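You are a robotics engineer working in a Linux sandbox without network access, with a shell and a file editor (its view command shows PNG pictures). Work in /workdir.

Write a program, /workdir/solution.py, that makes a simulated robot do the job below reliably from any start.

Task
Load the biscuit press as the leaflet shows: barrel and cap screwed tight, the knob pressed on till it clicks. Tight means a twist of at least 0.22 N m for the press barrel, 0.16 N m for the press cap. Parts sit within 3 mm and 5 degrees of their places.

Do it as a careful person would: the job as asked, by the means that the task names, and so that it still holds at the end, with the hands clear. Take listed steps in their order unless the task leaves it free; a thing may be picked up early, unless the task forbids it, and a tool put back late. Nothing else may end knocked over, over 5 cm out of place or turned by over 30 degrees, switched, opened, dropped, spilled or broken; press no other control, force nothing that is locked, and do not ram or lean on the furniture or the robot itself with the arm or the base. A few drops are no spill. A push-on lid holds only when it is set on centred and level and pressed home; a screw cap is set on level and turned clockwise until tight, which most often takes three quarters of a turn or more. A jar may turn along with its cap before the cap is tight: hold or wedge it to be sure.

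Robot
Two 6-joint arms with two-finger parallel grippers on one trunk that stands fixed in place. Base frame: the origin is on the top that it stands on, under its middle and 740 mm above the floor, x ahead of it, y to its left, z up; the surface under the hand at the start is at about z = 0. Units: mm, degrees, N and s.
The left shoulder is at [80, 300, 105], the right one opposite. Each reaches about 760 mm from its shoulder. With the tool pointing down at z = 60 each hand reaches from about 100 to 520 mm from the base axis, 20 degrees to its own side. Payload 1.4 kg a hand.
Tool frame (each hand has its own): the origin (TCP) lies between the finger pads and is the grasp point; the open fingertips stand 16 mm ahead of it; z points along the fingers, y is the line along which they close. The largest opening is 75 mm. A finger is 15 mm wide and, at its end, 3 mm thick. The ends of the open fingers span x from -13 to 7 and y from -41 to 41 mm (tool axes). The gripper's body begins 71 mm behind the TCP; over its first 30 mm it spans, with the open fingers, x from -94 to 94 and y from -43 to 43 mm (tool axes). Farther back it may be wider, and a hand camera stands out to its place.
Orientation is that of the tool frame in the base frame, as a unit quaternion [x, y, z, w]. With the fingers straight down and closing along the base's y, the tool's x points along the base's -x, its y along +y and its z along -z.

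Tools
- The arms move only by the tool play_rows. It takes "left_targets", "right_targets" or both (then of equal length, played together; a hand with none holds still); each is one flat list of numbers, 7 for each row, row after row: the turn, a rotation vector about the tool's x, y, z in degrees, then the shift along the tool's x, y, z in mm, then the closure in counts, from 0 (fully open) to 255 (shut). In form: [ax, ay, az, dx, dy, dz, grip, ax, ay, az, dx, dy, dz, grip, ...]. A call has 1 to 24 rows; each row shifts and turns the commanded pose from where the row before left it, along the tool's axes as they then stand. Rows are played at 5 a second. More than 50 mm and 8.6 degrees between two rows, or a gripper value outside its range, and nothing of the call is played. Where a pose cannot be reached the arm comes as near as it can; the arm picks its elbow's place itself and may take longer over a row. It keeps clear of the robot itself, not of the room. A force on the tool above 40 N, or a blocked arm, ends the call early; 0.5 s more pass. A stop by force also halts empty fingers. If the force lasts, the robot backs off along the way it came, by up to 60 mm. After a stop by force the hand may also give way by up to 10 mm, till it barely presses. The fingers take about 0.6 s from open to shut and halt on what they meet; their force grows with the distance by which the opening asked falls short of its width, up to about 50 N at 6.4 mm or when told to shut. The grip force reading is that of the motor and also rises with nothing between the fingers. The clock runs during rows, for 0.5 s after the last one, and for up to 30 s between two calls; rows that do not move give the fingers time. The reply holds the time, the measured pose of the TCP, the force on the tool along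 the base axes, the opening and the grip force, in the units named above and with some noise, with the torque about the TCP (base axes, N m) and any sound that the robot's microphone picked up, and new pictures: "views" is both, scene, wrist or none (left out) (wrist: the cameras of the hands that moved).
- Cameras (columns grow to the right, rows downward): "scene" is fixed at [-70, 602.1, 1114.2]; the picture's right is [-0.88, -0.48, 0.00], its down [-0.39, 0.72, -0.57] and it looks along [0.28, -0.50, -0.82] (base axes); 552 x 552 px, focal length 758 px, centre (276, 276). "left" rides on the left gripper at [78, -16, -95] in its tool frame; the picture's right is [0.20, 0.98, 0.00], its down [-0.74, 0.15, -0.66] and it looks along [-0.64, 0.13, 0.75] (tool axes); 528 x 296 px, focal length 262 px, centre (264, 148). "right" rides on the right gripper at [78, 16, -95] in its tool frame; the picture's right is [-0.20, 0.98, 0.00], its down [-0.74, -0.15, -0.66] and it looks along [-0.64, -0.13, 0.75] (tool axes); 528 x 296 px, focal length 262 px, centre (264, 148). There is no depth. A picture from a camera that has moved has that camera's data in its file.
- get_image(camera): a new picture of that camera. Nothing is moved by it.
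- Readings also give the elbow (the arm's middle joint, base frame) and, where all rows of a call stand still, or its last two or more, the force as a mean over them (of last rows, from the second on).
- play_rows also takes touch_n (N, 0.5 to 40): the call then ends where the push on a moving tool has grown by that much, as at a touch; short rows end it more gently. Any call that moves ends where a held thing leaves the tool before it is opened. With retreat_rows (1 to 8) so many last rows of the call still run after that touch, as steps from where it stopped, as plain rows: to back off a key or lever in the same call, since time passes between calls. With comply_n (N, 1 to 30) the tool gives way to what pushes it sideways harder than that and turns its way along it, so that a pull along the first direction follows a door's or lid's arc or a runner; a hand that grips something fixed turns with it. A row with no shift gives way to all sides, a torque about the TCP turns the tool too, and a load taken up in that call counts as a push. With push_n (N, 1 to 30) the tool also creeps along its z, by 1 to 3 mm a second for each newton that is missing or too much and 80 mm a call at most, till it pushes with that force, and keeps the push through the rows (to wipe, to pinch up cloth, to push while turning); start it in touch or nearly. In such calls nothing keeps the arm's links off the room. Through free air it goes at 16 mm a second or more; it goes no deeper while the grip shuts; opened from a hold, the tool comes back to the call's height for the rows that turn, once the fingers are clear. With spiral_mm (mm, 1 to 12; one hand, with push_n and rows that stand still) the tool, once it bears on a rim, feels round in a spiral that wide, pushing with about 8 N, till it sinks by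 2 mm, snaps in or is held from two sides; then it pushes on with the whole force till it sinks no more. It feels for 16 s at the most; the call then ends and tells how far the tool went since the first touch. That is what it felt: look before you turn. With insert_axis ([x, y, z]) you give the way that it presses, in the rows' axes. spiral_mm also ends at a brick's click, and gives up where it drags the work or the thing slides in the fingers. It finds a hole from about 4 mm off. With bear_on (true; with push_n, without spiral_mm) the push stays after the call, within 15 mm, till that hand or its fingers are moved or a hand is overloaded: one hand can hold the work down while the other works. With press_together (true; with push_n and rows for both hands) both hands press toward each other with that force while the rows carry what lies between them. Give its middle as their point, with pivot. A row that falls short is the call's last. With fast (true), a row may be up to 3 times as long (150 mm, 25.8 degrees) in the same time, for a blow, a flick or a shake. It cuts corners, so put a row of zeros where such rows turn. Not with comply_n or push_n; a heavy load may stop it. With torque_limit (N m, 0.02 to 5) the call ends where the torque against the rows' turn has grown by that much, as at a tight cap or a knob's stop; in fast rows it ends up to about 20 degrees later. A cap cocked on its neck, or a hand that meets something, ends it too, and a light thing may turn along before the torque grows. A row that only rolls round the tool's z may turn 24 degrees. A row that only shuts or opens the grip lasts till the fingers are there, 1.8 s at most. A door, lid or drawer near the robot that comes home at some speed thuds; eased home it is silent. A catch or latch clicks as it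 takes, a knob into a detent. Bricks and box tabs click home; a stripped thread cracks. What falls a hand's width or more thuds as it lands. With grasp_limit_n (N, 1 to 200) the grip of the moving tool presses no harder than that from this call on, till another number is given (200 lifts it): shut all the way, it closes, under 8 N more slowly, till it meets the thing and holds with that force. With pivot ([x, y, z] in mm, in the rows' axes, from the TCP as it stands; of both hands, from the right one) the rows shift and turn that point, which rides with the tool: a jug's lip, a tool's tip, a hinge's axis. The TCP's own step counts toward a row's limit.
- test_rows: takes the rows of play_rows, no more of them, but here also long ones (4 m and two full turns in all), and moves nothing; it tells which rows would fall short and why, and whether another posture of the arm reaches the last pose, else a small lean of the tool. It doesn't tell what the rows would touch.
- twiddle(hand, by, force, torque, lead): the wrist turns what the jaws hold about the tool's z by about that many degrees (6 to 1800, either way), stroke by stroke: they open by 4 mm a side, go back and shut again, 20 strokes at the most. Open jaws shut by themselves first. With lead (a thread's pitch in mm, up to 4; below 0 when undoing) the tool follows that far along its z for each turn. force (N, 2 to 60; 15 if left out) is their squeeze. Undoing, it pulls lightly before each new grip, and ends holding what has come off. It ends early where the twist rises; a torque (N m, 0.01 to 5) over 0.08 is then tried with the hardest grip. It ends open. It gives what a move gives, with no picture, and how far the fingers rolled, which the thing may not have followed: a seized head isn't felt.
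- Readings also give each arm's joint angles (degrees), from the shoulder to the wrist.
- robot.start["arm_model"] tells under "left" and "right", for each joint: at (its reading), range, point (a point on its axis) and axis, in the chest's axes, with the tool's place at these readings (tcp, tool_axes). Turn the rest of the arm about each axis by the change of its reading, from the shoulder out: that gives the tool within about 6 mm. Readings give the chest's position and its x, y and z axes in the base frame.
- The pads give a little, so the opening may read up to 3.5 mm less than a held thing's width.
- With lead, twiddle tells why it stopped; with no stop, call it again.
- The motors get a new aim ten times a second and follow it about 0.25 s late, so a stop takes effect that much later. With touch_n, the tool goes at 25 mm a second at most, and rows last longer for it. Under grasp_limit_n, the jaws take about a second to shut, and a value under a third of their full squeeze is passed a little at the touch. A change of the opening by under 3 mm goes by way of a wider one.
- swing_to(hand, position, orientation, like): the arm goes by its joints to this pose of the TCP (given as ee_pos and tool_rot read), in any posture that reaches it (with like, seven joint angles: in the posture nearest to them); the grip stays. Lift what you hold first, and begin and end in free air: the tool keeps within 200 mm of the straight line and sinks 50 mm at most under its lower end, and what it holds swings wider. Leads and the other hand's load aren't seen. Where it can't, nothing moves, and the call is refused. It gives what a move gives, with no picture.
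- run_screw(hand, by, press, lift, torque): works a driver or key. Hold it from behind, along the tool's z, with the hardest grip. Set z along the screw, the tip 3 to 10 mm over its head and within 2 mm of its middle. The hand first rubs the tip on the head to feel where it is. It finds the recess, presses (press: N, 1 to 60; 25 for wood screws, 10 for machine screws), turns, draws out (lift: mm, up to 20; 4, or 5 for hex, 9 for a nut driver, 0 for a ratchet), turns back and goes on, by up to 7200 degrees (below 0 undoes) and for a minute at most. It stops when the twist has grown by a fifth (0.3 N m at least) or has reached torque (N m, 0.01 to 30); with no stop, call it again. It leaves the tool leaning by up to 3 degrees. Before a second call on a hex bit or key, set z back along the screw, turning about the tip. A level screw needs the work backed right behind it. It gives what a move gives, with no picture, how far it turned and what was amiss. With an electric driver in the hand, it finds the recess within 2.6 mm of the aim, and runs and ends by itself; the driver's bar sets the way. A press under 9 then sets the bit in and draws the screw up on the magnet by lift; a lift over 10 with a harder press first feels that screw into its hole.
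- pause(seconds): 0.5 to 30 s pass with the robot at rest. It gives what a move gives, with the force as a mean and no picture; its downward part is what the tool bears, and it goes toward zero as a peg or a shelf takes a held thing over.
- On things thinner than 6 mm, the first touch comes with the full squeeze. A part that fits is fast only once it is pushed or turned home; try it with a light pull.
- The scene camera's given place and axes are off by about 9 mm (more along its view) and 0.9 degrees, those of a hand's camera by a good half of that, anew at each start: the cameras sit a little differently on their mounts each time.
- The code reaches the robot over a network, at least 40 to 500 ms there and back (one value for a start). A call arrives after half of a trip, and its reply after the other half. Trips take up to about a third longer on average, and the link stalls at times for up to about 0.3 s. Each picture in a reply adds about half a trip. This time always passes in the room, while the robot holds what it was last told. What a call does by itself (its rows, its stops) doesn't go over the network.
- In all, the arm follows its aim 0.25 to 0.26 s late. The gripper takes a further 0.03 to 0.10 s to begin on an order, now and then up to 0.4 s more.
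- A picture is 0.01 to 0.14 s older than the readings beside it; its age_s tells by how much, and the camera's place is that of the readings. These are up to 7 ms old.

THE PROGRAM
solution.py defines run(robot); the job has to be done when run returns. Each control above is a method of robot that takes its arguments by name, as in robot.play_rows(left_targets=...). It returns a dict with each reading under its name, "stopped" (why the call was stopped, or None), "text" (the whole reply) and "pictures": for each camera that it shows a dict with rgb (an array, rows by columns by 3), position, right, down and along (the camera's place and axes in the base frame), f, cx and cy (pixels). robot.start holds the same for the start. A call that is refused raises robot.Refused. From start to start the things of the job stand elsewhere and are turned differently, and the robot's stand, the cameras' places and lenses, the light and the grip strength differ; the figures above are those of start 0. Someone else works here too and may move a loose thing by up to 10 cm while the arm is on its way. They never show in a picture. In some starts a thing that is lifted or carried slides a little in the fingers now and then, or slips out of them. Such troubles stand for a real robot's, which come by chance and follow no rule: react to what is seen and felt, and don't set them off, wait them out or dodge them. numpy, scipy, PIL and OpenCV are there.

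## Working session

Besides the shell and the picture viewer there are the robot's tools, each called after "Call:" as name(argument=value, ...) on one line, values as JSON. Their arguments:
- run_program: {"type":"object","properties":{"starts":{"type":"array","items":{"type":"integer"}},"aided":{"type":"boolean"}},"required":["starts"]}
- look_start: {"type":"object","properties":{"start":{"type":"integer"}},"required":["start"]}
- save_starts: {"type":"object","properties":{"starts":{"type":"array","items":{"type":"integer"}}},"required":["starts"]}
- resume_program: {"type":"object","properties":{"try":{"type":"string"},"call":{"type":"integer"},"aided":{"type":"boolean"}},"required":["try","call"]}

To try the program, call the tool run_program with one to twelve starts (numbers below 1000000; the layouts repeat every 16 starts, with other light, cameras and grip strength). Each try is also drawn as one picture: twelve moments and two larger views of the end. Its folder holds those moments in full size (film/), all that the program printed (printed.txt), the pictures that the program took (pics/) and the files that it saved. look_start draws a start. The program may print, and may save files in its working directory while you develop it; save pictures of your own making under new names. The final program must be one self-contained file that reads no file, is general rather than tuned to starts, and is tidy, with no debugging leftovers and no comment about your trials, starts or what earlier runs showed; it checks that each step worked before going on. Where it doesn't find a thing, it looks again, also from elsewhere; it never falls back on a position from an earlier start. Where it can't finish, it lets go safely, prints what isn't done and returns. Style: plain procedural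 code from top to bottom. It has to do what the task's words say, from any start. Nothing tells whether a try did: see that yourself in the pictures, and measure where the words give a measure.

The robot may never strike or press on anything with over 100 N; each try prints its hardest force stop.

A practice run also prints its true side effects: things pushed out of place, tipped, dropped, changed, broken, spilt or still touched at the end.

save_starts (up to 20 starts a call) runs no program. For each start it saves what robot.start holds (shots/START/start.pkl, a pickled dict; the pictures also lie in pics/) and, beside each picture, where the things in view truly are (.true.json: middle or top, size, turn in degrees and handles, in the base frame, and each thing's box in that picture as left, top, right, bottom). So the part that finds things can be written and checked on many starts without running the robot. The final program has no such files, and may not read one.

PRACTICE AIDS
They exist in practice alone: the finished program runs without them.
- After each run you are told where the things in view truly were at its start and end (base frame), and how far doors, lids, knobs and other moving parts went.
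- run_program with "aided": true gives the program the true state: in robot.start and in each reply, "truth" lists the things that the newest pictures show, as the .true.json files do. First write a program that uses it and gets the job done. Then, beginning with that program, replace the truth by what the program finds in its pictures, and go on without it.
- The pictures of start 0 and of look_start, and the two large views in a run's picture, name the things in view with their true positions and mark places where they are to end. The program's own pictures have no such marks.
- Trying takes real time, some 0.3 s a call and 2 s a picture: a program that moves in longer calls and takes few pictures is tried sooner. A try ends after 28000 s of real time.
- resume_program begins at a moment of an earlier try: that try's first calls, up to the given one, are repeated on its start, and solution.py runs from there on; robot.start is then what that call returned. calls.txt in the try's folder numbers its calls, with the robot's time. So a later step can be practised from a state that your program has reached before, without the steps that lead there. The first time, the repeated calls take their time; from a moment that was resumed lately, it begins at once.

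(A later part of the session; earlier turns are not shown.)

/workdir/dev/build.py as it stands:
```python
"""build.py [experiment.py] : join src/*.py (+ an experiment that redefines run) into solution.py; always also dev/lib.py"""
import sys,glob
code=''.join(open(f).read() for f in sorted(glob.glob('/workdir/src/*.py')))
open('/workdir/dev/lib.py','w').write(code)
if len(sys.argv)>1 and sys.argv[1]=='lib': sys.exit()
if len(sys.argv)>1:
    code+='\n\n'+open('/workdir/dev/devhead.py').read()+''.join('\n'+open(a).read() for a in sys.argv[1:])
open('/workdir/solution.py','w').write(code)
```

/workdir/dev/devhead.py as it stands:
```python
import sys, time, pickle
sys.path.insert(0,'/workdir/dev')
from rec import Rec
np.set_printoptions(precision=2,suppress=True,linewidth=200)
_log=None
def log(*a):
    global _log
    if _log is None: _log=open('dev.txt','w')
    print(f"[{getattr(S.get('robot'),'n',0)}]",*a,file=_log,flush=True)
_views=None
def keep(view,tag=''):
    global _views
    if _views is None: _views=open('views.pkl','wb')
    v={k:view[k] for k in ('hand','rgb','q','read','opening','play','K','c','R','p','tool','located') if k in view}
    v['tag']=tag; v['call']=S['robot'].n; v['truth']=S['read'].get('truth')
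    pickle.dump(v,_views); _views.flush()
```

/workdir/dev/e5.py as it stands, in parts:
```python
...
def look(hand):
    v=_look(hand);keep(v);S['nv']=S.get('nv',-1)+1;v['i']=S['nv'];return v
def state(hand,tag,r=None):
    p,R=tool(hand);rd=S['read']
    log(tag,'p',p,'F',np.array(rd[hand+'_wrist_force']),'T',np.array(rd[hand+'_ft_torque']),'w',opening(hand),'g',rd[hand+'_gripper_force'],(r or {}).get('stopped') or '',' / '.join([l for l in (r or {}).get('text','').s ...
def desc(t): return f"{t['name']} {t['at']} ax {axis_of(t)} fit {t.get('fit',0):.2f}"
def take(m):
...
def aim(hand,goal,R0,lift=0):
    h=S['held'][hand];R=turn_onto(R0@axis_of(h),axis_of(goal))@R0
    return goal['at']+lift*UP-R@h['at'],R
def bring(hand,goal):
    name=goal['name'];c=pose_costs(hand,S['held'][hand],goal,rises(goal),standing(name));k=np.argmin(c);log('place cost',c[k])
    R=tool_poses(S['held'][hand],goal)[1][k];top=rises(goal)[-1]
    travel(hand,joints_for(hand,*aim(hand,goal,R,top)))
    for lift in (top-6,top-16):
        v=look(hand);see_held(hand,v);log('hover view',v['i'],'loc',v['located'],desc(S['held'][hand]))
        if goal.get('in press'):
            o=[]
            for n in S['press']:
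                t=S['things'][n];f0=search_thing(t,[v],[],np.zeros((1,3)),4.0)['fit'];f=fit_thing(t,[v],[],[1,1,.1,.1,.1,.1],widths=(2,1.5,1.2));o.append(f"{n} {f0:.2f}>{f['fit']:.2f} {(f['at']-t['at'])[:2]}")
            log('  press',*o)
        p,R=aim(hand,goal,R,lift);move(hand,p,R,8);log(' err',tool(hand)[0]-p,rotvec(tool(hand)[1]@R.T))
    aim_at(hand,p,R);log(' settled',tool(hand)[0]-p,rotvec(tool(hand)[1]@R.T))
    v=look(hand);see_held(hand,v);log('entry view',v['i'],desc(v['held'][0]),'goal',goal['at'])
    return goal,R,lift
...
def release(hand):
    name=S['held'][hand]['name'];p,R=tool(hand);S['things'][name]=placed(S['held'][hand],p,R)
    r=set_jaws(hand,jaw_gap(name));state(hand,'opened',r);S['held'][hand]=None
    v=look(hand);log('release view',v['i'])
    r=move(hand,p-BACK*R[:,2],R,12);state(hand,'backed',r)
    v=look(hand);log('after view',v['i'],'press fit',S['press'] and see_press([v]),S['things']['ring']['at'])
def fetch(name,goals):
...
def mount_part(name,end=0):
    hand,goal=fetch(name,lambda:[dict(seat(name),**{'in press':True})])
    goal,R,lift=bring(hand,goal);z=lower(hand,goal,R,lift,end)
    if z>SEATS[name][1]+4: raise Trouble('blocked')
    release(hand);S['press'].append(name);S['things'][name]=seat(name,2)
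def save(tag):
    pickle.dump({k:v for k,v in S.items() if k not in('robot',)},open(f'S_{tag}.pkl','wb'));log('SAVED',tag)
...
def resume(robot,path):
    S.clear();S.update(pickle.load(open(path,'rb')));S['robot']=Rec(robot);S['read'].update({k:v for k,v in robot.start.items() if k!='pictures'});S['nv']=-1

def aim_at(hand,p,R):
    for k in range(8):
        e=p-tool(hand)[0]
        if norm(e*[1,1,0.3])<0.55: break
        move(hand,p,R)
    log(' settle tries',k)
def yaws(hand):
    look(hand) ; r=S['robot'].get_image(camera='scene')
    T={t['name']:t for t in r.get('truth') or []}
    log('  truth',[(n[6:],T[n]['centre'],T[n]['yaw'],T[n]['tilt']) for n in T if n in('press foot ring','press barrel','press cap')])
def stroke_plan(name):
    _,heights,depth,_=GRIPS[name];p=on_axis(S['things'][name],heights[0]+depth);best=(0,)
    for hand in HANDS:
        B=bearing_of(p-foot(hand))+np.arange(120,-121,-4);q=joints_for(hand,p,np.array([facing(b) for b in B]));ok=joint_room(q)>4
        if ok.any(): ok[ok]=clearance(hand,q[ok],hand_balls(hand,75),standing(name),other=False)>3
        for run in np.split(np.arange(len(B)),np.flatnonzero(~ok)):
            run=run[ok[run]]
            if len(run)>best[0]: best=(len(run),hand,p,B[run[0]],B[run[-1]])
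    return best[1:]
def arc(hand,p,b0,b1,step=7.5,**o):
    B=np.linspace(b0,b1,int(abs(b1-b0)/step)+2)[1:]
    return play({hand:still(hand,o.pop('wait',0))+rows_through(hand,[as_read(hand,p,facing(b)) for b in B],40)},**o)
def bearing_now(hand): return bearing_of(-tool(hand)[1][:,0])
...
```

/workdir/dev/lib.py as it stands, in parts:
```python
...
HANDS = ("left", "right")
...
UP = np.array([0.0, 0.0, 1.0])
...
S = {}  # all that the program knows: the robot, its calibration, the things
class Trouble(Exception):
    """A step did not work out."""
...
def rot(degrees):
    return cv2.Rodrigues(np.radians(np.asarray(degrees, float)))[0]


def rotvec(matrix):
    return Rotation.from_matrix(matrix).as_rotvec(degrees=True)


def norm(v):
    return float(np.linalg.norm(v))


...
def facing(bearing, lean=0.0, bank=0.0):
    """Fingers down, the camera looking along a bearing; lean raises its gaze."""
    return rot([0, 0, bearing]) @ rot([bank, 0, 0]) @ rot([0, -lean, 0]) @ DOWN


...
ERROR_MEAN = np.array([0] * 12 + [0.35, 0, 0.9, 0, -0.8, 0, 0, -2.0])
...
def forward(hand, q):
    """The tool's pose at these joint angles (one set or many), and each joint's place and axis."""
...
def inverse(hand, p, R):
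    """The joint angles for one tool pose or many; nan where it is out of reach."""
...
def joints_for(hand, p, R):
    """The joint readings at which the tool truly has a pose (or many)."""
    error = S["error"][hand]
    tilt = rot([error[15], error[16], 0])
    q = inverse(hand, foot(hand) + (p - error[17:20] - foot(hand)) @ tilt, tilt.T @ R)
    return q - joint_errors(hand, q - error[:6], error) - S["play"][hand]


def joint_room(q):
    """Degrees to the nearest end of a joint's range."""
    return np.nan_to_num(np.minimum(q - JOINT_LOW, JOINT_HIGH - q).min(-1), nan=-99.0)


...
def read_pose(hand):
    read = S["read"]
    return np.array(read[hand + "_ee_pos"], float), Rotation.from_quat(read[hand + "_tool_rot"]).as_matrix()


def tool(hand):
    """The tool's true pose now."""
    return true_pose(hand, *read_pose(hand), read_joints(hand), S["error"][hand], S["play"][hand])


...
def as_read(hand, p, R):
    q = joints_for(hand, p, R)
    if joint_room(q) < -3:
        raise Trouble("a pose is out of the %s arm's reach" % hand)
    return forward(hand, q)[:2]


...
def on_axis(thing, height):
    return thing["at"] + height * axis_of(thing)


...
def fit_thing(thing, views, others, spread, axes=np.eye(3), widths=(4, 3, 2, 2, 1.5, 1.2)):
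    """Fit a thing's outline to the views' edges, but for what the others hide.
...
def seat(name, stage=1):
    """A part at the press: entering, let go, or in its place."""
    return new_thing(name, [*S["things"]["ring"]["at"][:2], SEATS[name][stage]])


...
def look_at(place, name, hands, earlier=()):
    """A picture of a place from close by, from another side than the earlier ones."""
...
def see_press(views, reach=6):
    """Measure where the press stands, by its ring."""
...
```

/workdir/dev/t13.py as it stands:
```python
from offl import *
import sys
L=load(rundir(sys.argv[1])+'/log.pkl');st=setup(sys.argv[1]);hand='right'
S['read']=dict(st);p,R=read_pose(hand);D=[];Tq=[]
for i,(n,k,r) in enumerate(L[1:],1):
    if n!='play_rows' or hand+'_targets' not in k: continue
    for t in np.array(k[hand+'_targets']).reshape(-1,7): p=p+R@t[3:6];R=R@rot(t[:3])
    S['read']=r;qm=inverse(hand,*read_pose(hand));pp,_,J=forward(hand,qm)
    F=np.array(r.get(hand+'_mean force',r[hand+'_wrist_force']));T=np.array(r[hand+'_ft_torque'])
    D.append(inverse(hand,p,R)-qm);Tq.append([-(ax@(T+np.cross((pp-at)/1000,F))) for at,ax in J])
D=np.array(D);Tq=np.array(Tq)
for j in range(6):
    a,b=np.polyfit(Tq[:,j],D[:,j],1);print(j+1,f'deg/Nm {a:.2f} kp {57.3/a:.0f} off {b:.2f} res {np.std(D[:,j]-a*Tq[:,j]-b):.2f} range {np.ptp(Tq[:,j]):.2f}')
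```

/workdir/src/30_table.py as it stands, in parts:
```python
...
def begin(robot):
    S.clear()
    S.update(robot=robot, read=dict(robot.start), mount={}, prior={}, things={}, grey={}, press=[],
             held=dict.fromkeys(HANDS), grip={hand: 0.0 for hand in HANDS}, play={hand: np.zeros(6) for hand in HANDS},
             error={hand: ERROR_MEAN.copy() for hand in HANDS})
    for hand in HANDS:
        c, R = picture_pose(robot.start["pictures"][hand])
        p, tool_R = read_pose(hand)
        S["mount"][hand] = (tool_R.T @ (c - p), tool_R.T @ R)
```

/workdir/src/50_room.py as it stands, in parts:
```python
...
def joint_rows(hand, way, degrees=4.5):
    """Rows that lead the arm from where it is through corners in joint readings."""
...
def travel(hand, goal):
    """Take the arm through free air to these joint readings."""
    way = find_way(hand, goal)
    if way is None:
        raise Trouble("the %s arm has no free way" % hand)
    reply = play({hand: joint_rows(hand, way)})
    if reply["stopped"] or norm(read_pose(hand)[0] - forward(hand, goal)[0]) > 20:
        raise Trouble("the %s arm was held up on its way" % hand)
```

```bash
cd /workdir/dev; cat >> t13.py <<'E'
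for d,t in list(zip(D,Tq))[2::2]: print(d,t,(t*[.716,.716,.716,5.73,5.73,5.73])[3:])
E
python3 t13.py 015_start49 | tail -22
```

```text
[ 0.12  0.05  0.79 -0.93 -0.17  0.06] [ 0.21  0.56  0.56 -0.22 -0.15  0.01] [-1.26 -0.83  0.06]
[ 0.1   1.19  2.22 -3.5  -0.17  0.04] [ 0.14  2.11  2.43 -0.49 -0.13  0.02] [-2.83 -0.75  0.11]
[-0.13  2.53  3.48 -6.04 -0.32 -0.19] [-0.05  3.81  4.26 -1.03 -0.03 -0.  ] [-5.91 -0.19 -0.02]
[ 0.1   2.52  3.63 -5.71 -1.19  0.2 ] [ 0.1   3.83  4.48 -0.88 -0.22  0.06] [-5.02 -1.27  0.37]
[-0.01  2.72  3.06 -6.47 -0.9   0.18] [-0.    3.69  3.74 -1.4  -0.14  0.03] [-8.   -0.82  0.15]
[-0.23  2.93  3.23 -5.87 -0.47 -0.04] [-0.04  3.82  3.99 -1.31 -0.08  0.01] [-7.48 -0.45  0.06]
[-0.09 -0.52 -0.09  0.02 -0.44  0.  ] [-0.02 -0.07  0.01  0.13  0.    0.02] [0.74 0.02 0.13]
[ 0.18  0.13  0.31 -0.18  0.16 -0.31] [ 0.13 -0.09 -0.13 -0.01 -0.11  0.03] [-0.07 -0.61  0.19]
[ 0.19  0.45  0.94 -1.25  0.16 -0.19] [-0.07  1.22  1.41 -0.23 -0.1  -0.06] [-1.34 -0.59 -0.33]
[ 0.16  1.81  2.34 -3.88  0.05 -0.33] [-0.42  2.62  3.12 -0.55 -0.05 -0.08] [-3.14 -0.29 -0.48]
[-0.61  2.52  2.8  -5.51  0.4  -1.09] [-1.02  3.51  3.67 -1.27  0.38 -0.21] [-7.3   2.16 -1.21]
[-0.53  2.36  2.84 -5.06 -0.75 -1.01] [-0.81  3.3   3.4  -1.23  0.14 -0.19] [-7.06  0.78 -1.08]
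[-0.83  2.22  3.33 -4.59 -0.41 -1.11] [-0.93  3.37  4.26 -0.5   0.16 -0.07] [-2.89  0.94 -0.38]
[-0.2   1.65  1.28 -2.33 -0.41 -0.48] [-0.4   1.48  1.48 -0.53  0.16 -0.13] [-3.05  0.89 -0.75]
[ 0.19 -0.41  0.46  0.02  0.02  0.33] [-0.01 -0.01  0.43  0.39 -0.02 -0.01] [ 2.24 -0.09 -0.07]
[ 0.37  0.25  0.44 -0.48  0.29  0.18] [-0.05 -0.05  0.11  0.14  0.05 -0.01] [ 0.79  0.3  -0.04]
[ 0.28  0.82  1.2  -1.83  0.28  0.09] [ 0.    1.21  1.51 -0.19  0.01  0.05] [-1.1   0.08  0.28]
[ 0.05  1.87  2.85 -4.58  0.11  0.21] [ 0.06  2.92  3.52 -0.78 -0.01  0.13] [-4.45 -0.08  0.74]
[-0.44  2.77  3.06 -6.13  0.68  0.23] [-0.36  3.37  3.75 -1.23  0.37  0.2 ] [-7.03  2.09  1.13]
[-0.17  2.61  3.19 -5.52 -0.21  0.84] [-0.24  3.56  3.96 -1.29  0.22  0.21] [-7.38  1.25  1.2 ]
[-0.54  2.22  3.48 -4.98  0.22  0.5 ] [-0.29  3.45  4.39 -0.7   0.3   0.1 ] [-4.01  1.73  0.59]
[ 0.11  1.89  1.7  -2.71  0.3   1.27] [ 0.1   2.14  2.34 -0.8  -0.07  0.19] [-4.59 -0.41  1.07]
```

```bash
cd /workdir; cat > src/20_move.py <<'E'


# ------------------------------------------------------------------ motion

SOFTNESS = np.degrees(1 / np.array([80.0, 80, 80, 10, 10, 10]))  # of the joints, in degrees for a N m


def call(name, **arguments):
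    reply = getattr(S["robot"], name)(**arguments)
    S["read"].update({k: v for k, v in reply.items() if k != "pictures"})
    return reply


def counts(width):
    return float(np.clip(255 * (1 - width / 75), 0, 255))


def rows_through(hand, poses, step):
    """Rows that lead the arm's aim through these poses (as read), in even steps."""
    rows, (p0, R0) = [], S["aim"][hand]
    for p1, R1 in poses:
        turn = rotvec(R0.T @ R1)
        n = int(max(1, np.ceil(norm(turn) / 8.4), np.ceil(norm(p1 - p0) / step)))
        for i in range(n):
            shift = (R0 @ rot(turn * i / n)).T @ (p1 - p0) / n
            rows.append([*(turn / n), *shift, S["grip"][hand]])
        p0, R0 = p1, R1
    S["aim"][hand] = (p0, R0)
    return rows


def still(hand, n=1):
    return [[0.0] * 6 + [S["grip"][hand]]] * n


def play(rows, **options):
    """Play rows for one hand or both; the reply of the last call."""
    n = max(len(r) for r in rows.values())
    rows = {hand: r + still(hand, n - len(r)) for hand, r in rows.items()}
    for i in range(0, n, 24):
        targets = {hand + "_targets": [float(x) for row in r[i:i + 24] for x in row] for hand, r in rows.items()}
        reply = call("play_rows", **targets, **options)
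        if reply["stopped"]:
            for hand in rows:
                S["aim"][hand] = read_pose(hand)
            break
    return reply


def levers(hand, q):
    """The joints' torques for each N and N m that the tool bears on something with."""
    p, _, joints = forward(hand, q)
    return np.array([np.r_[np.cross(axis, p - at) / 1000, axis] for at, axis in joints])


def aim_for(hand, p, R, push=0.0):
    """The aim that brings the tool to a true pose and has it push straight down there."""
    q = joints_for(hand, p, R)
    if joint_room(q) < -3:
        raise Trouble("a pose is out of the %s arm's reach" % hand)
    return forward(hand, q + S["lag"][hand] - push * SOFTNESS * levers(hand, q)[:, 2])[:2]


def bearing_load(hand):
    """The force and torque with which the tool bears on things, by how far the joints trail their aim."""
    q = inverse(hand, *read_pose(hand))
    return np.linalg.solve(levers(hand, q), (inverse(hand, *S["aim"][hand]) - q - S["lag"][hand]) / SOFTNESS)


def move(hand, p, R, step=20.0, push=0.0, **options):
    """Move the tool in a straight line to a true pose."""
    return play({hand: rows_through(hand, [aim_for(hand, p, R, push)], step)}, **options)


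def settle(hand, p, R, within=0.6, tries=8):
    """Take out what the soft joints leave short of a pose in free air; height counts less."""
    for _ in range(tries):
        p0, R0 = tool(hand)
        if norm((p - p0) * [1, 1, 0.4]) < within and norm(rotvec(R0.T @ R)) < 1:
            return
        S["lag"][hand] = np.clip(S["lag"][hand] + 0.8 * (joints_for(hand, p, R) - joints_for(hand, p0, R0)), -4, 4)
        move(hand, p, R)


def set_jaws(hand, width, **options):
    S["grip"][hand] = counts(width)
    return play({hand: still(hand)}, **options)
E
python3 - <<'E'
s=open('/workdir/src/30_table.py').read()
a=s.index('    S.update(robot=robot');b=s.index('    for hand in HANDS:\n        c, R = picture_pose')
s=s[:a]+'''    S.update(robot=robot, read=dict(robot.start), things={}, press=[], mount={}, aim={}, prior={}, grey={},
             held=dict.fromkeys(HANDS), grip=dict.fromkeys(HANDS, 0.0),
             play={hand: np.zeros(6) for hand in HANDS}, lag={hand: np.zeros(6) for hand in HANDS},
             error={hand: ERROR_MEAN.copy() for hand in HANDS})
'''+s[b:]
s=s.replace('p, tool_R = read_pose(hand)','p, tool_R = S["aim"][hand] = read_pose(hand)')
open('/workdir/src/30_table.py','w').write(s)
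s=open('/workdir/src/60_survey.py').read().replace('as_read(','aim_for(');open('/workdir/src/60_survey.py','w').write(s)
s=open('/workdir/src/50_room.py').read().replace('''    reply = play({hand: joint_rows(hand, way)})
''','''    S["lag"][hand] = np.zeros(6)
    reply = play({hand: joint_rows(hand, way)})
''');open('/workdir/src/50_room.py','w').write(s)
s=open('/workdir/dev/e5.py').read()
a=s.index('def aim_at(');b=s.index('def yaws(')
s=s[:a]+'def aim_at(hand,p,R): settle(hand,p,R)\n'+s[b:]
s=s.replace("as_read(hand,p,facing(b)) for b in B","aim_for(hand,p,facing(b),push) for b in B").replace("def arc(hand,p,b0,b1,step=7.5,**o)","def arc(hand,p,b0,b1,step=7.5,push=0,**o)")
s=s.replace("S['nv']=-1\n","S['nv']=-1\n    if 'lag' not in S: S['lag']={h:np.zeros(6) for h in HANDS};S['aim']={h:read_pose(h) for h in HANDS}\n")
s=s.replace("log(tag,'p',p,","log(tag,'p',p,'tilt',R[:2,2]*57.3,'L',bearing_load(hand),")
s=s.replace("def yaws(hand):\n    look(hand) ; r=S['robot'].get_image(camera='scene')","def yaws(hand):\n    r=S['robot'].get_image(camera='scene')")
open('/workdir/dev/e5.py','w').write(s)
E
cd dev; cat > e5a.py <<'E'
def run(robot):
    resume(robot,'/workdir/runs/014_start33/S_onto.pkl')
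    hand,p,b0,b1=stroke_plan('barrel');b0-=20;b1+=20
    for k in range(5):
        b=bearing_now(hand);b+=360*round(((b0+b1)/2-b)/360);arc(hand,p,b,b0);settle(hand,p,facing(b0));r=set_jaws(hand,0,grasp_limit_n=200);state(hand,'shut',r)
        F=8 if k<2 else 16;move(hand,p,facing(b0),4,F);state(hand,'push')
        for b in np.arange(b0,b1+49,-50):
            r=arc(hand,p,b,b-50,push=F);state(hand,f'to {b0-b+50:.0f}',r)
            if r['stopped']: return
            if bearing_load(hand)[5]<-0.6: break
        yaws(hand);stop=bearing_load(hand)[5]<-0.6
        p=p*[1,1,0]+tool(hand)[0]*UP;move(hand,p,facing(bearing_now(hand)),4);state(hand,'eased');set_jaws(hand,75);yaws(hand)
        if stop: break
    save('screwed')
E
python3 build.py e5.py e5a.py; grep -n "" ../runs/014_start33/calls.txt | sed -n '1,3p;33,36p;128,131p' | cut -c1-100
```

```text
1:1 1.8 s play_rows
2:2 3.0 s play_rows
3:3 8.3 s play_rows
33:33 88.0 s play_rows
34:34 88.1 s get_image
35:35 89.4 s play_rows
36:36 89.5 s get_image
128:128 181.4 s get_image
129:129 181.7 s get_image
130:130 185.5 s play_rows
131:131 186.3 s play_rows
```

Call:
resume_program(try="014_start33", call=129, aided=true)

```text
start 33: the program ran to its end; ended at 298 s after 78 calls; force stops 0; side effects: none; picture: runs/016_start33/film.png
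truly, at the start (base frame, mm): press foot ring middle [221.0, -108.0, 15.0], turned 98.0 degrees; star disc middle [231.0, 102.0, 31.0], turned -91.0 degrees; plain dough roll middle [224.0, 4.0, 15.0], turned -71.0 degrees; cocoa dough roll middle [288.0, 207.0, 15.0], turned -81.0 degrees; press plunger middle [366.0, -337.0, 53.0], turned -108.0 degrees; press barrel middle [316.0, -129.0, 55.0], turned -5.0 degrees; press cap middle [373.0, -27.0, 12.0], turned 8.0 degrees; plunger knob middle [396.0, -130.0, 13.0], turned 65.0 degrees; press parts board middle [305.0, -240.0, 9.0], turned -90.0 degrees; apple juice pipette middle [330.0, 430.0, 37.0], turned -90.0 degrees; grape juice pipette middle [286.0, 429.0, 37.0], turned -90.0 degrees; pipette rack middle [265.0, 430.0, 15.0], turned -90.0 degrees; grape juice pipette middle [242.0, 431.0, 37.0], turned -90.0 degrees; dough board middle [299.0, 101.0, 15.0], turned -91.0 degrees; apple juice pipette middle [198.0, 429.0, 37.0], turned -90.0 degrees; biscuit press leaflet middle [563.0, -44.0, 133.0], turned -90.0 degrees
truly, at the end (base frame, mm): press foot ring middle [154.0, -74.0, 15.0], turned -178.0 degrees; star disc middle [154.0, -75.0, 17.0], turned -32.0 degrees; plain dough roll middle [224.0, 4.0, 15.0], turned -71.0 degrees; cocoa dough roll middle [288.0, 207.0, 15.0], turned -81.0 degrees; press plunger middle [366.0, -337.0, 53.0], turned -108.0 degrees; press barrel middle [154.0, -74.0, 73.0], turned 114.0 degrees; press cap middle [373.0, -27.0, 12.0], turned 8.0 degrees; plunger knob middle [396.0, -130.0, 13.0], turned 65.0 degrees; grape juice pipette middle [242.0, 431.0, 37.0], turned -90.0 degrees; grape juice pipette middle [286.0, 429.0, 37.0], turned -90.0 degrees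; apple juice pipette middle [198.0, 429.0, 37.0], turned -90.0 degrees; press parts board middle [305.0, -240.0, 9.0], turned -90.0 degrees; apple juice pipette middle [330.0, 430.0, 37.0], turned -90.0 degrees; dough board middle [299.0, 101.0, 15.0], turned -91.0 degrees; pipette rack middle [265.0, 430.0, 15.0], turned -90.0 degrees; four cup tin middle [265.0, 575.0, 14.0], turned -90.0 degrees
```

```bash
cd /workdir; cut -c1-330 runs/016*/dev.txt | sed -e 's/, (.cap.*//' -e 's/ F \[[^]]*\]//' -e 's/  */ /g'
```

```text
[3] shut p [152.74 -75.07 116.42] tilt [-0.03 0.06] L [ 0.28 0.91 0.99 -0.24 0.1 -0.05] T [-0.09 0.03 0.01] w 51.2 g 59.3 
[4] push p [152.11 -75.56 115.99] tilt [-0.27 -0.15] L [ 0.04 0.5 -7.17 -0.12 0.01 -0.06] T [-0.23 0.04 0.04] w 51.2 g 58.5 
[5] to 50 p [151.7 -75.98 115.7 ] tilt [-0.19 -0.14] L [ 1.67 2.91 -5.54 -0.65 0.36 -0.22] T [0.09 0.24 0.05] w 51.2 g 59.0 
[6] to 100 p [151.64 -76.48 115.04] tilt [-0.02 -0.17] L [ 3.09 3.91 -4.27 -0.87 0.59 -0.12] T [0.15 0.2 0.06] w 51.2 g 59.3 
[7] to 150 p [150.89 -74.73 114.73] tilt [-0.09 -0.46] L [ 1.44 -3.17 -7.34 0.63 0.16 -0.3 ] T [ 0.24 -0.04 0.05] w 51.2 g 59.1 
[8] to 200 p [151.13 -74.84 114.18] tilt [-0.09 -0.13] L [ 2.18 -0.22 -5.16 -0.17 0.32 -0.05] T [ 0.19 -0.19 0.01] w 51.2 g 59.0 
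[9] truth [('foot ring', [153.0, -74.0, 15.0], 86.0, 0), ('barrel', [153.0, -74.0, 78.0], -171.0, 0)
[10] eased p [150.18 -74.4 114.77] tilt [-0.38 0.17] L [ 2.4 -0.64 0.11 0.03 0.35 0.1 ] T [-0.01 -0.08 -0.07] w 51.2 g 59.5 
[12] truth [('foot ring', [152.0, -74.0, 15.0], 86.0, 0), ('barrel', [152.0, -74.0, 77.0], -171.0, 0)
[19] shut p [153.62 -76.2 113.94] tilt [-0.03 0.05] L [-0.98 2.79 1.36 -0.64 -0.08 -0.14] T [0. 0.01 0. ] w 51.2 g 59.2 
[20] push p [152.86 -76.29 113.31] tilt [-0.27 -0.15] L [-1.11 1.94 -6.8 -0.43 -0.15 -0.15] T [-0.14 -0.04 -0.01] w 51.2 g 58.8 
[21] to 50 p [152.19 -76.91 113.28] tilt [-0.4 -0.29] L [ 0.02 2.49 -6.41 -0.51 0.02 -0.16] T [ 0.15 -0.08 0.05] w 51.2 g 58.9 
[22] to 100 p [151.72 -77.41 112.67] tilt [ 0.01 -0.01] L [ 3.83 6.87 -3.21 -1.52 0.78 -0.05] T [0.02 0.1 0.06] w 51.2 g 59.0 
[23] to 150 p [151.39 -76.12 112.09] tilt [-0.16 -0.13] L [ 2.23 1.9 -5.11 -0.51 0.34 -0.06] T [ 0.14 -0.15 0.09] w 51.2 g 59.0 
[24] to 200 p [152.04 -75.31 111.82] tilt [-0.13 0.22] L [ 1.16 2.65 -4.43 -0.81 0.18 -0. ] T [-0.11 -0.08 0.07] w 51.2 g 58.8 
[25] truth [('foot ring', [154.0, -74.0, 15.0], 83.0, 0), ('barrel', [154.0, -75.0, 76.0], -10.0, 0)
[26] eased p [151.22 -74.96 112.49] tilt [-0.45 0.4 ] L [ 1.04 1.82 0.84 -0.51 0.14 0.12] T [-0.03 0. -0.03] w 51.2 g 58.7 
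[28] truth [('foot ring', [154.0, -74.0, 15.0], 83.0, 0), ('barrel', [154.0, -74.0, 76.0], -10.0, 0)
[39] shut p [152.81 -75.97 111.76] tilt [0.1 0.28] L [ 1.12 4.21 2.29 -1.04 0.37 -0.16] T [-0.09 0.01 -0.04] w 51.2 g 59.6 
[40] push p [151.36 -75.94 110.79] tilt [-0.15 -0.04] L [ 1.96 2.8 -13.83 -0.7 0.45 -0.14] T [-0.34 0.22 0.02] w 51.2 g 59.4 
[41] to 50 p [151.34 -75.78 110.44] tilt [-0.03 0.16] L [ 3.42 5.77 -11.96 -1.33 0.77 -0.32] T [-0.43 0.36 0.09] w 51.2 g 58.8 
[42] to 100 p [153.16 -75.52 110.12] tilt [0.12 0.22] L [ 1.94 4.34 -12.53 -0.98 0.42 -0.05] T [-0.28 0.27 0.04] w 51.2 g 58.9 
[43] to 150 p [153.78 -75.86 109.49] tilt [ 0.54 -0.22] L [ 1.68 1.14 -13.56 -0.31 0.33 -0.1 ] T [0.36 0.19 0.07] w 51.2 g 58.9 
[44] to 200 p [153.66 -76.69 109.16] tilt [ 0.59 -0.18] L [ 3.11 3.81 -11.8 -1.06 0.66 0.23] T [-0.47 0.14 0.03] w 51.2 g 59.5 
[45] truth [('foot ring', [154.0, -75.0, 15.0], 82.0, 0), ('barrel', [154.0, -75.0, 74.0], 150.0, 0)
[46] eased p [152.23 -76.58 110.21] tilt [0.08 0.18] L [ 2.36 3.65 1.17 -0.88 0.51 0.27] T [-0.1 -0.01 -0.02] w 51.2 g 58.9 
[48] truth [('foot ring', [154.0, -75.0, 15.0], 82.0, 0), ('barrel', [154.0, -75.0, 74.0], 150.0, 0)
[53] shut p [152.67 -76.31 109.16] tilt [0.08 0.16] L [ 1.19 4.1 2.08 -1. 0.37 -0.17] T [ 0.02 0.03 -0.02] w 51.2 g 58.5 
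[54] push p [151.42 -76.28 108.19] tilt [-0.26 -0.04] L [ 1.38 3.34 -13.85 -0.81 0.34 -0.17] T [-0.06 0.12 -0.01] w 51.2 g 59.0 
[55] to 50 p [152.52 -75.99 107.66] tilt [ 0.02 -0.01] L [ 2. 4.9 -12.49 -1.1 0.5 -0.32] T [-0.42 0.08 0.07] w 51.2 g 59.5 
[56] to 100 p [153.09 -76.05 107.42] tilt [0.25 0.03] L [ 2.53 4.18 -12.53 -0.94 0.53 -0.16] T [-0.12 0.38 0.05] w 51.2 g 59.3 
[57] to 150 p [151.46 -76.01 106.71] tilt [ 0.13 -0.44] L [ 1.58 -1.86 -14.63 0.32 0.21 -0.48] T [ 0.28 -0.02 0.33] w 50.8 g 58.7 
[58] to 200 p [153.01 -78.46 106.79] tilt [ 0.95 -0.64] L [ 3.17 2.68 -12.98 -0.73 0.72 -0.06] T [-0.37 0.21 0.13] w 50.8 g 58.5 
[59] truth [('foot ring', [153.0, -77.0, 15.0], 19.0, 0), ('barrel', [153.0, -77.0, 73.0], -47.0, 0)
[60] eased p [150.45 -77.83 107.82] tilt [ 0.62 -0.09] L [ 7.35 4.63 2.34 -1.22 1.5 0.45] T [-0.12 0.01 0.05] w 50.8 g 58.1 
[62] truth [('foot ring', [153.0, -77.0, 15.0], 19.0, 0), ('barrel', [153.0, -77.0, 73.0], -47.0, 0)
[69] shut p [152.21 -75.93 106.68] tilt [-0.06 -0.38] L [ 0.54 -1.92 -0.91 0.49 0.02 0.11] T [ 0.01 0.01 -0.01] w 50.5 g 58.9 
[70] push p [150.92 -76.37 105.66] tilt [-0.18 -0.36] L [ 2.41 -0.29 -15.2 0.02 0.43 0.09] T [0.26 0.27 0.03] w 50.5 g 59.2 
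[71] to 50 p [149.33 -75.7 105.23] tilt [-0.2 -0.64] L [ 3.83 -0.76 -14.8 0.15 0.65 -0.25] T [-0.31 -0.15 0.14] w 50.5 g 59.0 
[72] to 100 p [149.23 -76.62 105.55] tilt [-0.4 -0.61] L [ 3.34 -0.15 -14.64 -0.01 0.51 -0.37] T [ 0. -0.2 0.27] w 50.5 g 59.1 
[73] to 150 p [150.94 -73.75 105.27] tilt [0.04 0.02] L [ 2.17 -2.18 -15.15 0.35 0.31 -0.29] T [0.04 0.29 0.15] w 50.5 g 58.7 
[74] to 200 p [153. -74.95 105.2 ] tilt [ 0.53 -0.41] L [ 0.05 -3.35 -16.18 0.72 0. -0.34] T [ 0.1 -0.29 0.14] w 50.5 g 58.9 
[75] truth [('foot ring', [154.0, -74.0, 15.0], -178.0, 0), ('barrel', [154.0, -74.0, 73.0], 115.0, 0)
[76] eased p [151.26 -74.12 106.26] tilt [0.29 0. ] L [ 3.59 -2.01 -0.83 0.37 0.67 0.12] T [-0.15 -0.07 0.03] w 50.5 g 58.9 
[78] truth [('foot ring', [154.0, -74.0, 15.0], -178.0, 0), ('barrel', [154.0, -74.0, 73.0], 114.0, 0)
[78] SAVED screwed
```

```bash
cd /workdir/dev
cat > e5a.py <<'E'
def reaim(hand):
    r=play({hand:still(hand,4)});q=inverse(hand,*read_pose(hand));W=np.r_[r[hand+'_mean force'],r[hand+'_ft_torque']]
    S['aim'][hand]=forward(hand,q-SOFTNESS*(levers(hand,q)@W))[:2];log('reaim',W)
def run(robot):
    resume(robot,'/workdir/runs/016_start33/S_screwed.pkl')
    hand,p,b0,b1=stroke_plan('barrel');b0-=20;b1+=20;p[2]=111;S['lag'][hand]=np.zeros(6);reaim(hand)
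    for F,lims in ((16,(0.2,0.3)),(28,(0.3,0.4,0.5))):
        b=bearing_now(hand);b+=360*round(((b0+b1)/2-b)/360);arc(hand,p,b,b0);settle(hand,p,facing(b0));r=set_jaws(hand,0,grasp_limit_n=200);b=b0
        for lim in lims:
            move(hand,p,facing(b),4,F);state(hand,'push')
            r=arc(hand,p,b,b-60,4,push=F,torque_limit=lim);state(hand,f'F {F} lim {lim} turned {(b-bearing_now(hand)+20)%360-20:.0f}',r);yaws(hand)
            if r['stopped']: reaim(hand)
            b-=(b-bearing_now(hand)+20)%360-20
        move(hand,p,facing(b),4);state(hand,'eased');set_jaws(hand,75)
    save('screwed')
E
python3 build.py e5.py e5a.py
```

```text
(no output)
```

Call:
resume_program(try="016_start33", call=207, aided=true)

```text
start 33: the program ran to its end; ended at 352 s after 37 calls; force stops 0; side effects: none; picture: runs/017_start33/film.png
truly, at the start (base frame, mm): press foot ring middle [221.0, -108.0, 15.0], turned 98.0 degrees; star disc middle [231.0, 102.0, 31.0], turned -91.0 degrees; plain dough roll middle [224.0, 4.0, 15.0], turned -71.0 degrees; cocoa dough roll middle [288.0, 207.0, 15.0], turned -81.0 degrees; press plunger middle [366.0, -337.0, 53.0], turned -108.0 degrees; press barrel middle [316.0, -129.0, 55.0], turned -5.0 degrees; press cap middle [373.0, -27.0, 12.0], turned 8.0 degrees; plunger knob middle [396.0, -130.0, 13.0], turned 65.0 degrees; press parts board middle [305.0, -240.0, 9.0], turned -90.0 degrees; apple juice pipette middle [330.0, 430.0, 37.0], turned -90.0 degrees; grape juice pipette middle [286.0, 429.0, 37.0], turned -90.0 degrees; pipette rack middle [265.0, 430.0, 15.0], turned -90.0 degrees; grape juice pipette middle [242.0, 431.0, 37.0], turned -90.0 degrees; dough board middle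 [299.0, 101.0, 15.0], turned -91.0 degrees; apple juice pipette middle [198.0, 429.0, 37.0], turned -90.0 degrees; biscuit press leaflet middle [563.0, -44.0, 133.0], turned -90.0 degrees
truly, at the end (base frame, mm): press foot ring middle [156.0, -75.0, 15.0], turned 118.0 degrees; star disc middle [155.0, -75.0, 17.0], turned -97.0 degrees; plain dough roll middle [224.0, 4.0, 15.0], turned -71.0 degrees; cocoa dough roll middle [288.0, 207.0, 15.0], turned -81.0 degrees; press plunger middle [366.0, -337.0, 53.0], turned -108.0 degrees; press barrel middle [156.0, -75.0, 73.0], turned 48.0 degrees; press cap middle [373.0, -27.0, 12.0], turned 8.0 degrees; plunger knob middle [396.0, -130.0, 13.0], turned 65.0 degrees; grape juice pipette middle [242.0, 431.0, 37.0], turned -90.0 degrees; grape juice pipette middle [286.0, 429.0, 37.0], turned -90.0 degrees; apple juice pipette middle [198.0, 429.0, 37.0], turned -90.0 degrees; apple juice pipette middle [330.0, 430.0, 37.0], turned -90.0 degrees; press parts board middle [305.0, -240.0, 9.0], turned -90.0 degrees; dough board middle [299.0, 101.0, 15.0], turned -91.0 degrees; pipette rack middle [265.0, 430.0, 15.0], turned -90.0 degrees; four cup tin middle [265.0, 575.0, 14.0], turned -90.0 degrees
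```

```bash
cd /workdir; cut -c1-600 runs/017*/dev.txt | sed -e 's/, (.cap.*//'  -e 's/  */ /g'
```

```text
[1] reaim [ 0.13 0.17 0.22 -0.01 -0.01 0.03]
[10] push p [151.75 -75.15 110.77] tilt [-0.5 -0.12] L [ -0.77 -1.8 -17.08 0.44 -0.26 0.06] F [-1.2 0.3 15.5] T [-0.23 -0.01 -0.03] w 50.8 g 58.7 
[11] F 16 lim 0.2 turned 1 p [153.65 -74.36 112.1 ] tilt [ 0.18 -0.16] L [-0.67 -1.36 -1.78 0.38 -0.29 0.06] F [-0.5 0.2 -1.1] T [ 0. -0.03 -0.04] w 50.8 g 59.2 stopped in row 3 (right hand): the torque grew by the amount asked; the commanded pose is now the measured one stopped in row 3 (right hand): the torque grew by the amount asked; the commanded pose is now the measured one
[12] truth [('foot ring', [156.0, -74.0, 15.0], -179.0, 0), ('barrel', [156.0, -74.0, 73.0], 113.0, 0)
[13] reaim [ 0.24 0.88 0.44 0.07 -0.02 0.03]
[14] push p [151.52 -74.36 110.62] tilt [-0.49 0.01] L [ -0.3 -1.95 -16.89 0.44 -0.18 0.06] F [-1.1 -1. 14.7] T [-0.16 -0.17 -0.03] w 50.8 g 59.2 
[15] F 16 lim 0.3 turned 2 p [153.12 -74.72 112.14] tilt [-0.09 -0.41] L [-0.68 -1.37 -1.78 0.38 -0.29 0.06] F [-0.7 0.1 -0.3] T [ 0.04 -0.02 0. ] w 50.8 g 58.6 stopped in row 3 (right hand): the torque grew by the amount asked; the commanded pose is now the measured one stopped in row 3 (right hand): the torque grew by the amount asked; the commanded pose is now the measured one
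[16] truth [('foot ring', [156.0, -75.0, 15.0], 179.0, 1), ('barrel', [155.0, -74.0, 73.0], 111.0, 1)
[17] reaim [ 0.1 0.08 0.48 0.01 0.04 -0.04]
[18] eased p [152.42 -75.39 111.84] tilt [-0.17 -0.06] L [-0.34 -1.55 -1.61 0.4 -0.18 0.09] F [0.6 0.5 0.9] T [-0.02 0. 0.03] w 50.8 g 59.7 
[25] push p [150.53 -76.87 105.58] tilt [-0.66 -1. ] L [ 0.78 -1. -24.55 0.12 0.23 0.01] F [-1.2 -1.5 23.4] T [ 0.27 -0.2 0. ] w 50.5 g 58.5 
[26] F 28 lim 0.3 turned 2 p [154.63 -72.42 111.1 ] tilt [ 0.38 -0.26] L [-2.47 -5.59 -4.24 1.49 -0.6 0.1 ] F [ 0.6 -0.5 0.3] T [ 0.02 -0.02 -0.01] w 50.5 g 58.5 stopped in row 3 (right hand): the torque grew by the amount asked; the commanded pose is now the measured one stopped in row 3 (right hand): the torque grew by the amount asked; the commanded pose is now the measured one
[27] truth [('foot ring', [158.0, -72.0, 15.0], 177.0, 1), ('barrel', [157.0, -72.0, 73.0], 109.0, 1)
[28] reaim [ 0.38 0.51 1.84 0.09 0.08 -0.02]
[29] push p [152.56 -74.05 106.16] tilt [-0.57 -0.85] L [ -2.58 -6.42 -27.39 1.43 -0.54 0.16] F [ 1.7 0.5 23.2] T [-0.35 0.54 -0.05] w 50.5 g 58.4 
[30] F 28 lim 0.4 turned 5 p [156.15 -74.31 111.03] tilt [ 0.56 -0.41] L [-2.5 -5.62 -4.23 1.48 -0.6 0.11] F [-0.5 -0.7 0.6] T [ 0.04 0.01 -0.03] w 50.5 g 58.9 stopped in row 3 (right hand): the torque grew by the amount asked; the commanded pose is now the measured one stopped in row 3 (right hand): the torque grew by the amount asked; the commanded pose is now the measured one
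[31] truth [('foot ring', [161.0, -75.0, 16.0], 172.0, 1), ('barrel', [160.0, -74.0, 74.0], 104.0, 1)
[32] reaim [ 0.12 -0.37 1.45 0.03 0.06 0.01]
[33] push p [155.39 -76.48 105.84] tilt [-0.04 -1.46] L [ -4.42 -6.19 -27.02 1.43 -0.79 0.2 ] F [ 0.8 -1.8 23. ] T [0.61 0.04 0. ] w 50.5 g 58.6 
[34] F 28 lim 0.5 turned 56 p [153.04 -73.78 107.18] tilt [-0.28 -1.3 ] L [ -1.65 -8.23 -28.81 1.82 -0.53 -0.57] F [-1.8 -3. 24.1] T [0.43 0.01 0.37] w 50.5 g 58.8 
[35] truth [('foot ring', [156.0, -75.0, 15.0], 118.0, 0), ('barrel', [156.0, -75.0, 73.0], 48.0, 0)
[36] eased p [154.53 -75.65 110.6 ] tilt [-0.02 -0.94] L [-3.77 -7.17 -3.44 1.71 -0.83 0.11] F [-0.8 -0.2 0.2] T [-0.02 -0.02 -0.02] w 50.5 g 58.8 
[37] SAVED screwed
```

```bash
cd /workdir/dev
python3 - <<'E'
s=open('e5.py').read()
s=s.replace("' / '.join([l for l in (r or {}).get('text','').split('\\n') if not l.startswith(('left_','right_','chest','time_s','left joints','right joints')) and l.strip()][:4])","' / '.join([l for l in (r or {}).get('text','').split('\\n') if not l.startswith(('left_','right_','chest','time_s','left joints','right joints','stopped')) and l.strip()][:4])")
s=s.replace("'L',bearing_load(hand),","").replace("'T',np.array(rd[hand+'_ft_torque'])","'Tz',rd[hand+'_ft_torque'][2]")
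s=s.replace("for n in S['press']:\n                t=","for n in S['press'][-3:]+['barrel']:\n                t=")
s=s.replace("log('after view',v['i'],'press fit',S['press'] and see_press([v]),S['things']['ring']['at'])","log('after view',v['i'])")
s=s.replace("S['press'].append(name);S['things'][name]=seat(name,2)","""S['press'].append(name);S['things'][name]=seat(name,1 if name in('cap','barrel') else 2)
    V=[look_at(on_axis(S['things'][name],10),name,(hand,))];V.append(look_at(on_axis(S['things'][name],10),name,(hand,),V))
    log('check views',[v['i'] for v in V],see_press(V,3),S['things']['ring']['at'])
    t=S['things'][name];f=fit_thing(t,V,[],[2,2,3,1,1,1]);log('  seated',desc(f),'d',f['at']-t['at'])
    if name=='plunger': S['things'][name]=f""")
s=s.replace("goal,R,lift=bring(hand,goal);z=lower","""if name in('cap','knob'): goal=dict(goal,at=np.r_[on_axis(S['things']['plunger'],100)[:2],goal['at'][2]])
    goal,R,lift=bring(hand,goal);z=lower""")
open('e5.py','w').write(s)
E
cat > e5a.py <<'E'
def run(robot):
    resume(robot,'/workdir/runs/017_start33/S_screwed.pkl');hand='right';S['lag'][hand]=np.zeros(6);S['aim']={h:read_pose(h) for h in HANDS}
    p,R=tool(hand);move(hand,p+45*UP,rot([0,0,0])@facing(bearing_now(hand),5));S['things']['barrel']=seat('barrel',2)
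    v=look_at(S['things']['ring']['at']+30*UP,'ring',(hand,));log(see_press([v]),S['things']['ring']['at'])
    for n in ('plain roll','cocoa roll'): mount_part(n)
    save('rolls');mount_part('plunger',-5);save('plunger');mount_part('cap',-5);save('cap')
E
python3 build.py e5.py e5a.py
```

```text
(no output)
```

Call:
resume_program(try="017_start33", call=244, aided=true)

```text
start 33: the program crashed; ended at 530 s after 142 calls; force stops 0; side effects: press cap is still touched; picture: runs/018_start33/film.png
truly, at the start (base frame, mm): press foot ring middle [221.0, -108.0, 15.0], turned 98.0 degrees; star disc middle [231.0, 102.0, 31.0], turned -91.0 degrees; plain dough roll middle [224.0, 4.0, 15.0], turned -71.0 degrees; cocoa dough roll middle [288.0, 207.0, 15.0], turned -81.0 degrees; press plunger middle [366.0, -337.0, 53.0], turned -108.0 degrees; press barrel middle [316.0, -129.0, 55.0], turned -5.0 degrees; press cap middle [373.0, -27.0, 12.0], turned 8.0 degrees; plunger knob middle [396.0, -130.0, 13.0], turned 65.0 degrees; press parts board middle [305.0, -240.0, 9.0], turned -90.0 degrees; apple juice pipette middle [330.0, 430.0, 37.0], turned -90.0 degrees; grape juice pipette middle [286.0, 429.0, 37.0], turned -90.0 degrees; pipette rack middle [265.0, 430.0, 15.0], turned -90.0 degrees; grape juice pipette middle [242.0, 431.0, 37.0], turned -90.0 degrees; dough board middle [299.0, 101.0, 15.0], turned -91.0 degrees; apple juice pipette middle [198.0, 429.0, 37.0], turned -90.0 degrees; biscuit press leaflet middle [563.0, -44.0, 133.0], turned -90.0 degrees
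truly, at the end (base frame, mm): press foot ring middle [155.0, -75.0, 15.0], turned 118.0 degrees; plain dough roll middle [154.0, -74.0, 33.0], turned -86.0 degrees; cocoa dough roll middle [156.0, -74.0, 63.0], turned -118.0 degrees; press plunger middle [155.0, -73.0, 131.0], turned -40.0 degrees; press barrel middle [155.0, -75.0, 73.0], turned 48.0 degrees; press cap middle [155.0, -72.0, 139.0], turned -6.0 degrees; plunger knob middle [396.0, -130.0, 13.0], turned 65.0 degrees; dough board middle [299.0, 101.0, 15.0], turned -91.0 degrees; press parts board middle [305.0, -240.0, 9.0], turned -90.0 degrees; biscuit press leaflet middle [563.0, -44.0, 133.0], turned -90.0 degrees
Traceback (most recent call last):
  File "solution.py", line 1518, in run
    save('rolls');mount_part('plunger',-5);save('plunger');mount_part('cap',-5);save('cap')
                                                           ~~~~~~~~~~^^^^^^^^^^
  File "solution.py", line 1471, in mount_part
    if z>SEATS[name][1]+4: raise Trouble('blocked')
                           ^^^^^^^^^^^^^^^^^^^^^^^^
<run_path>.Trouble: blocked
```

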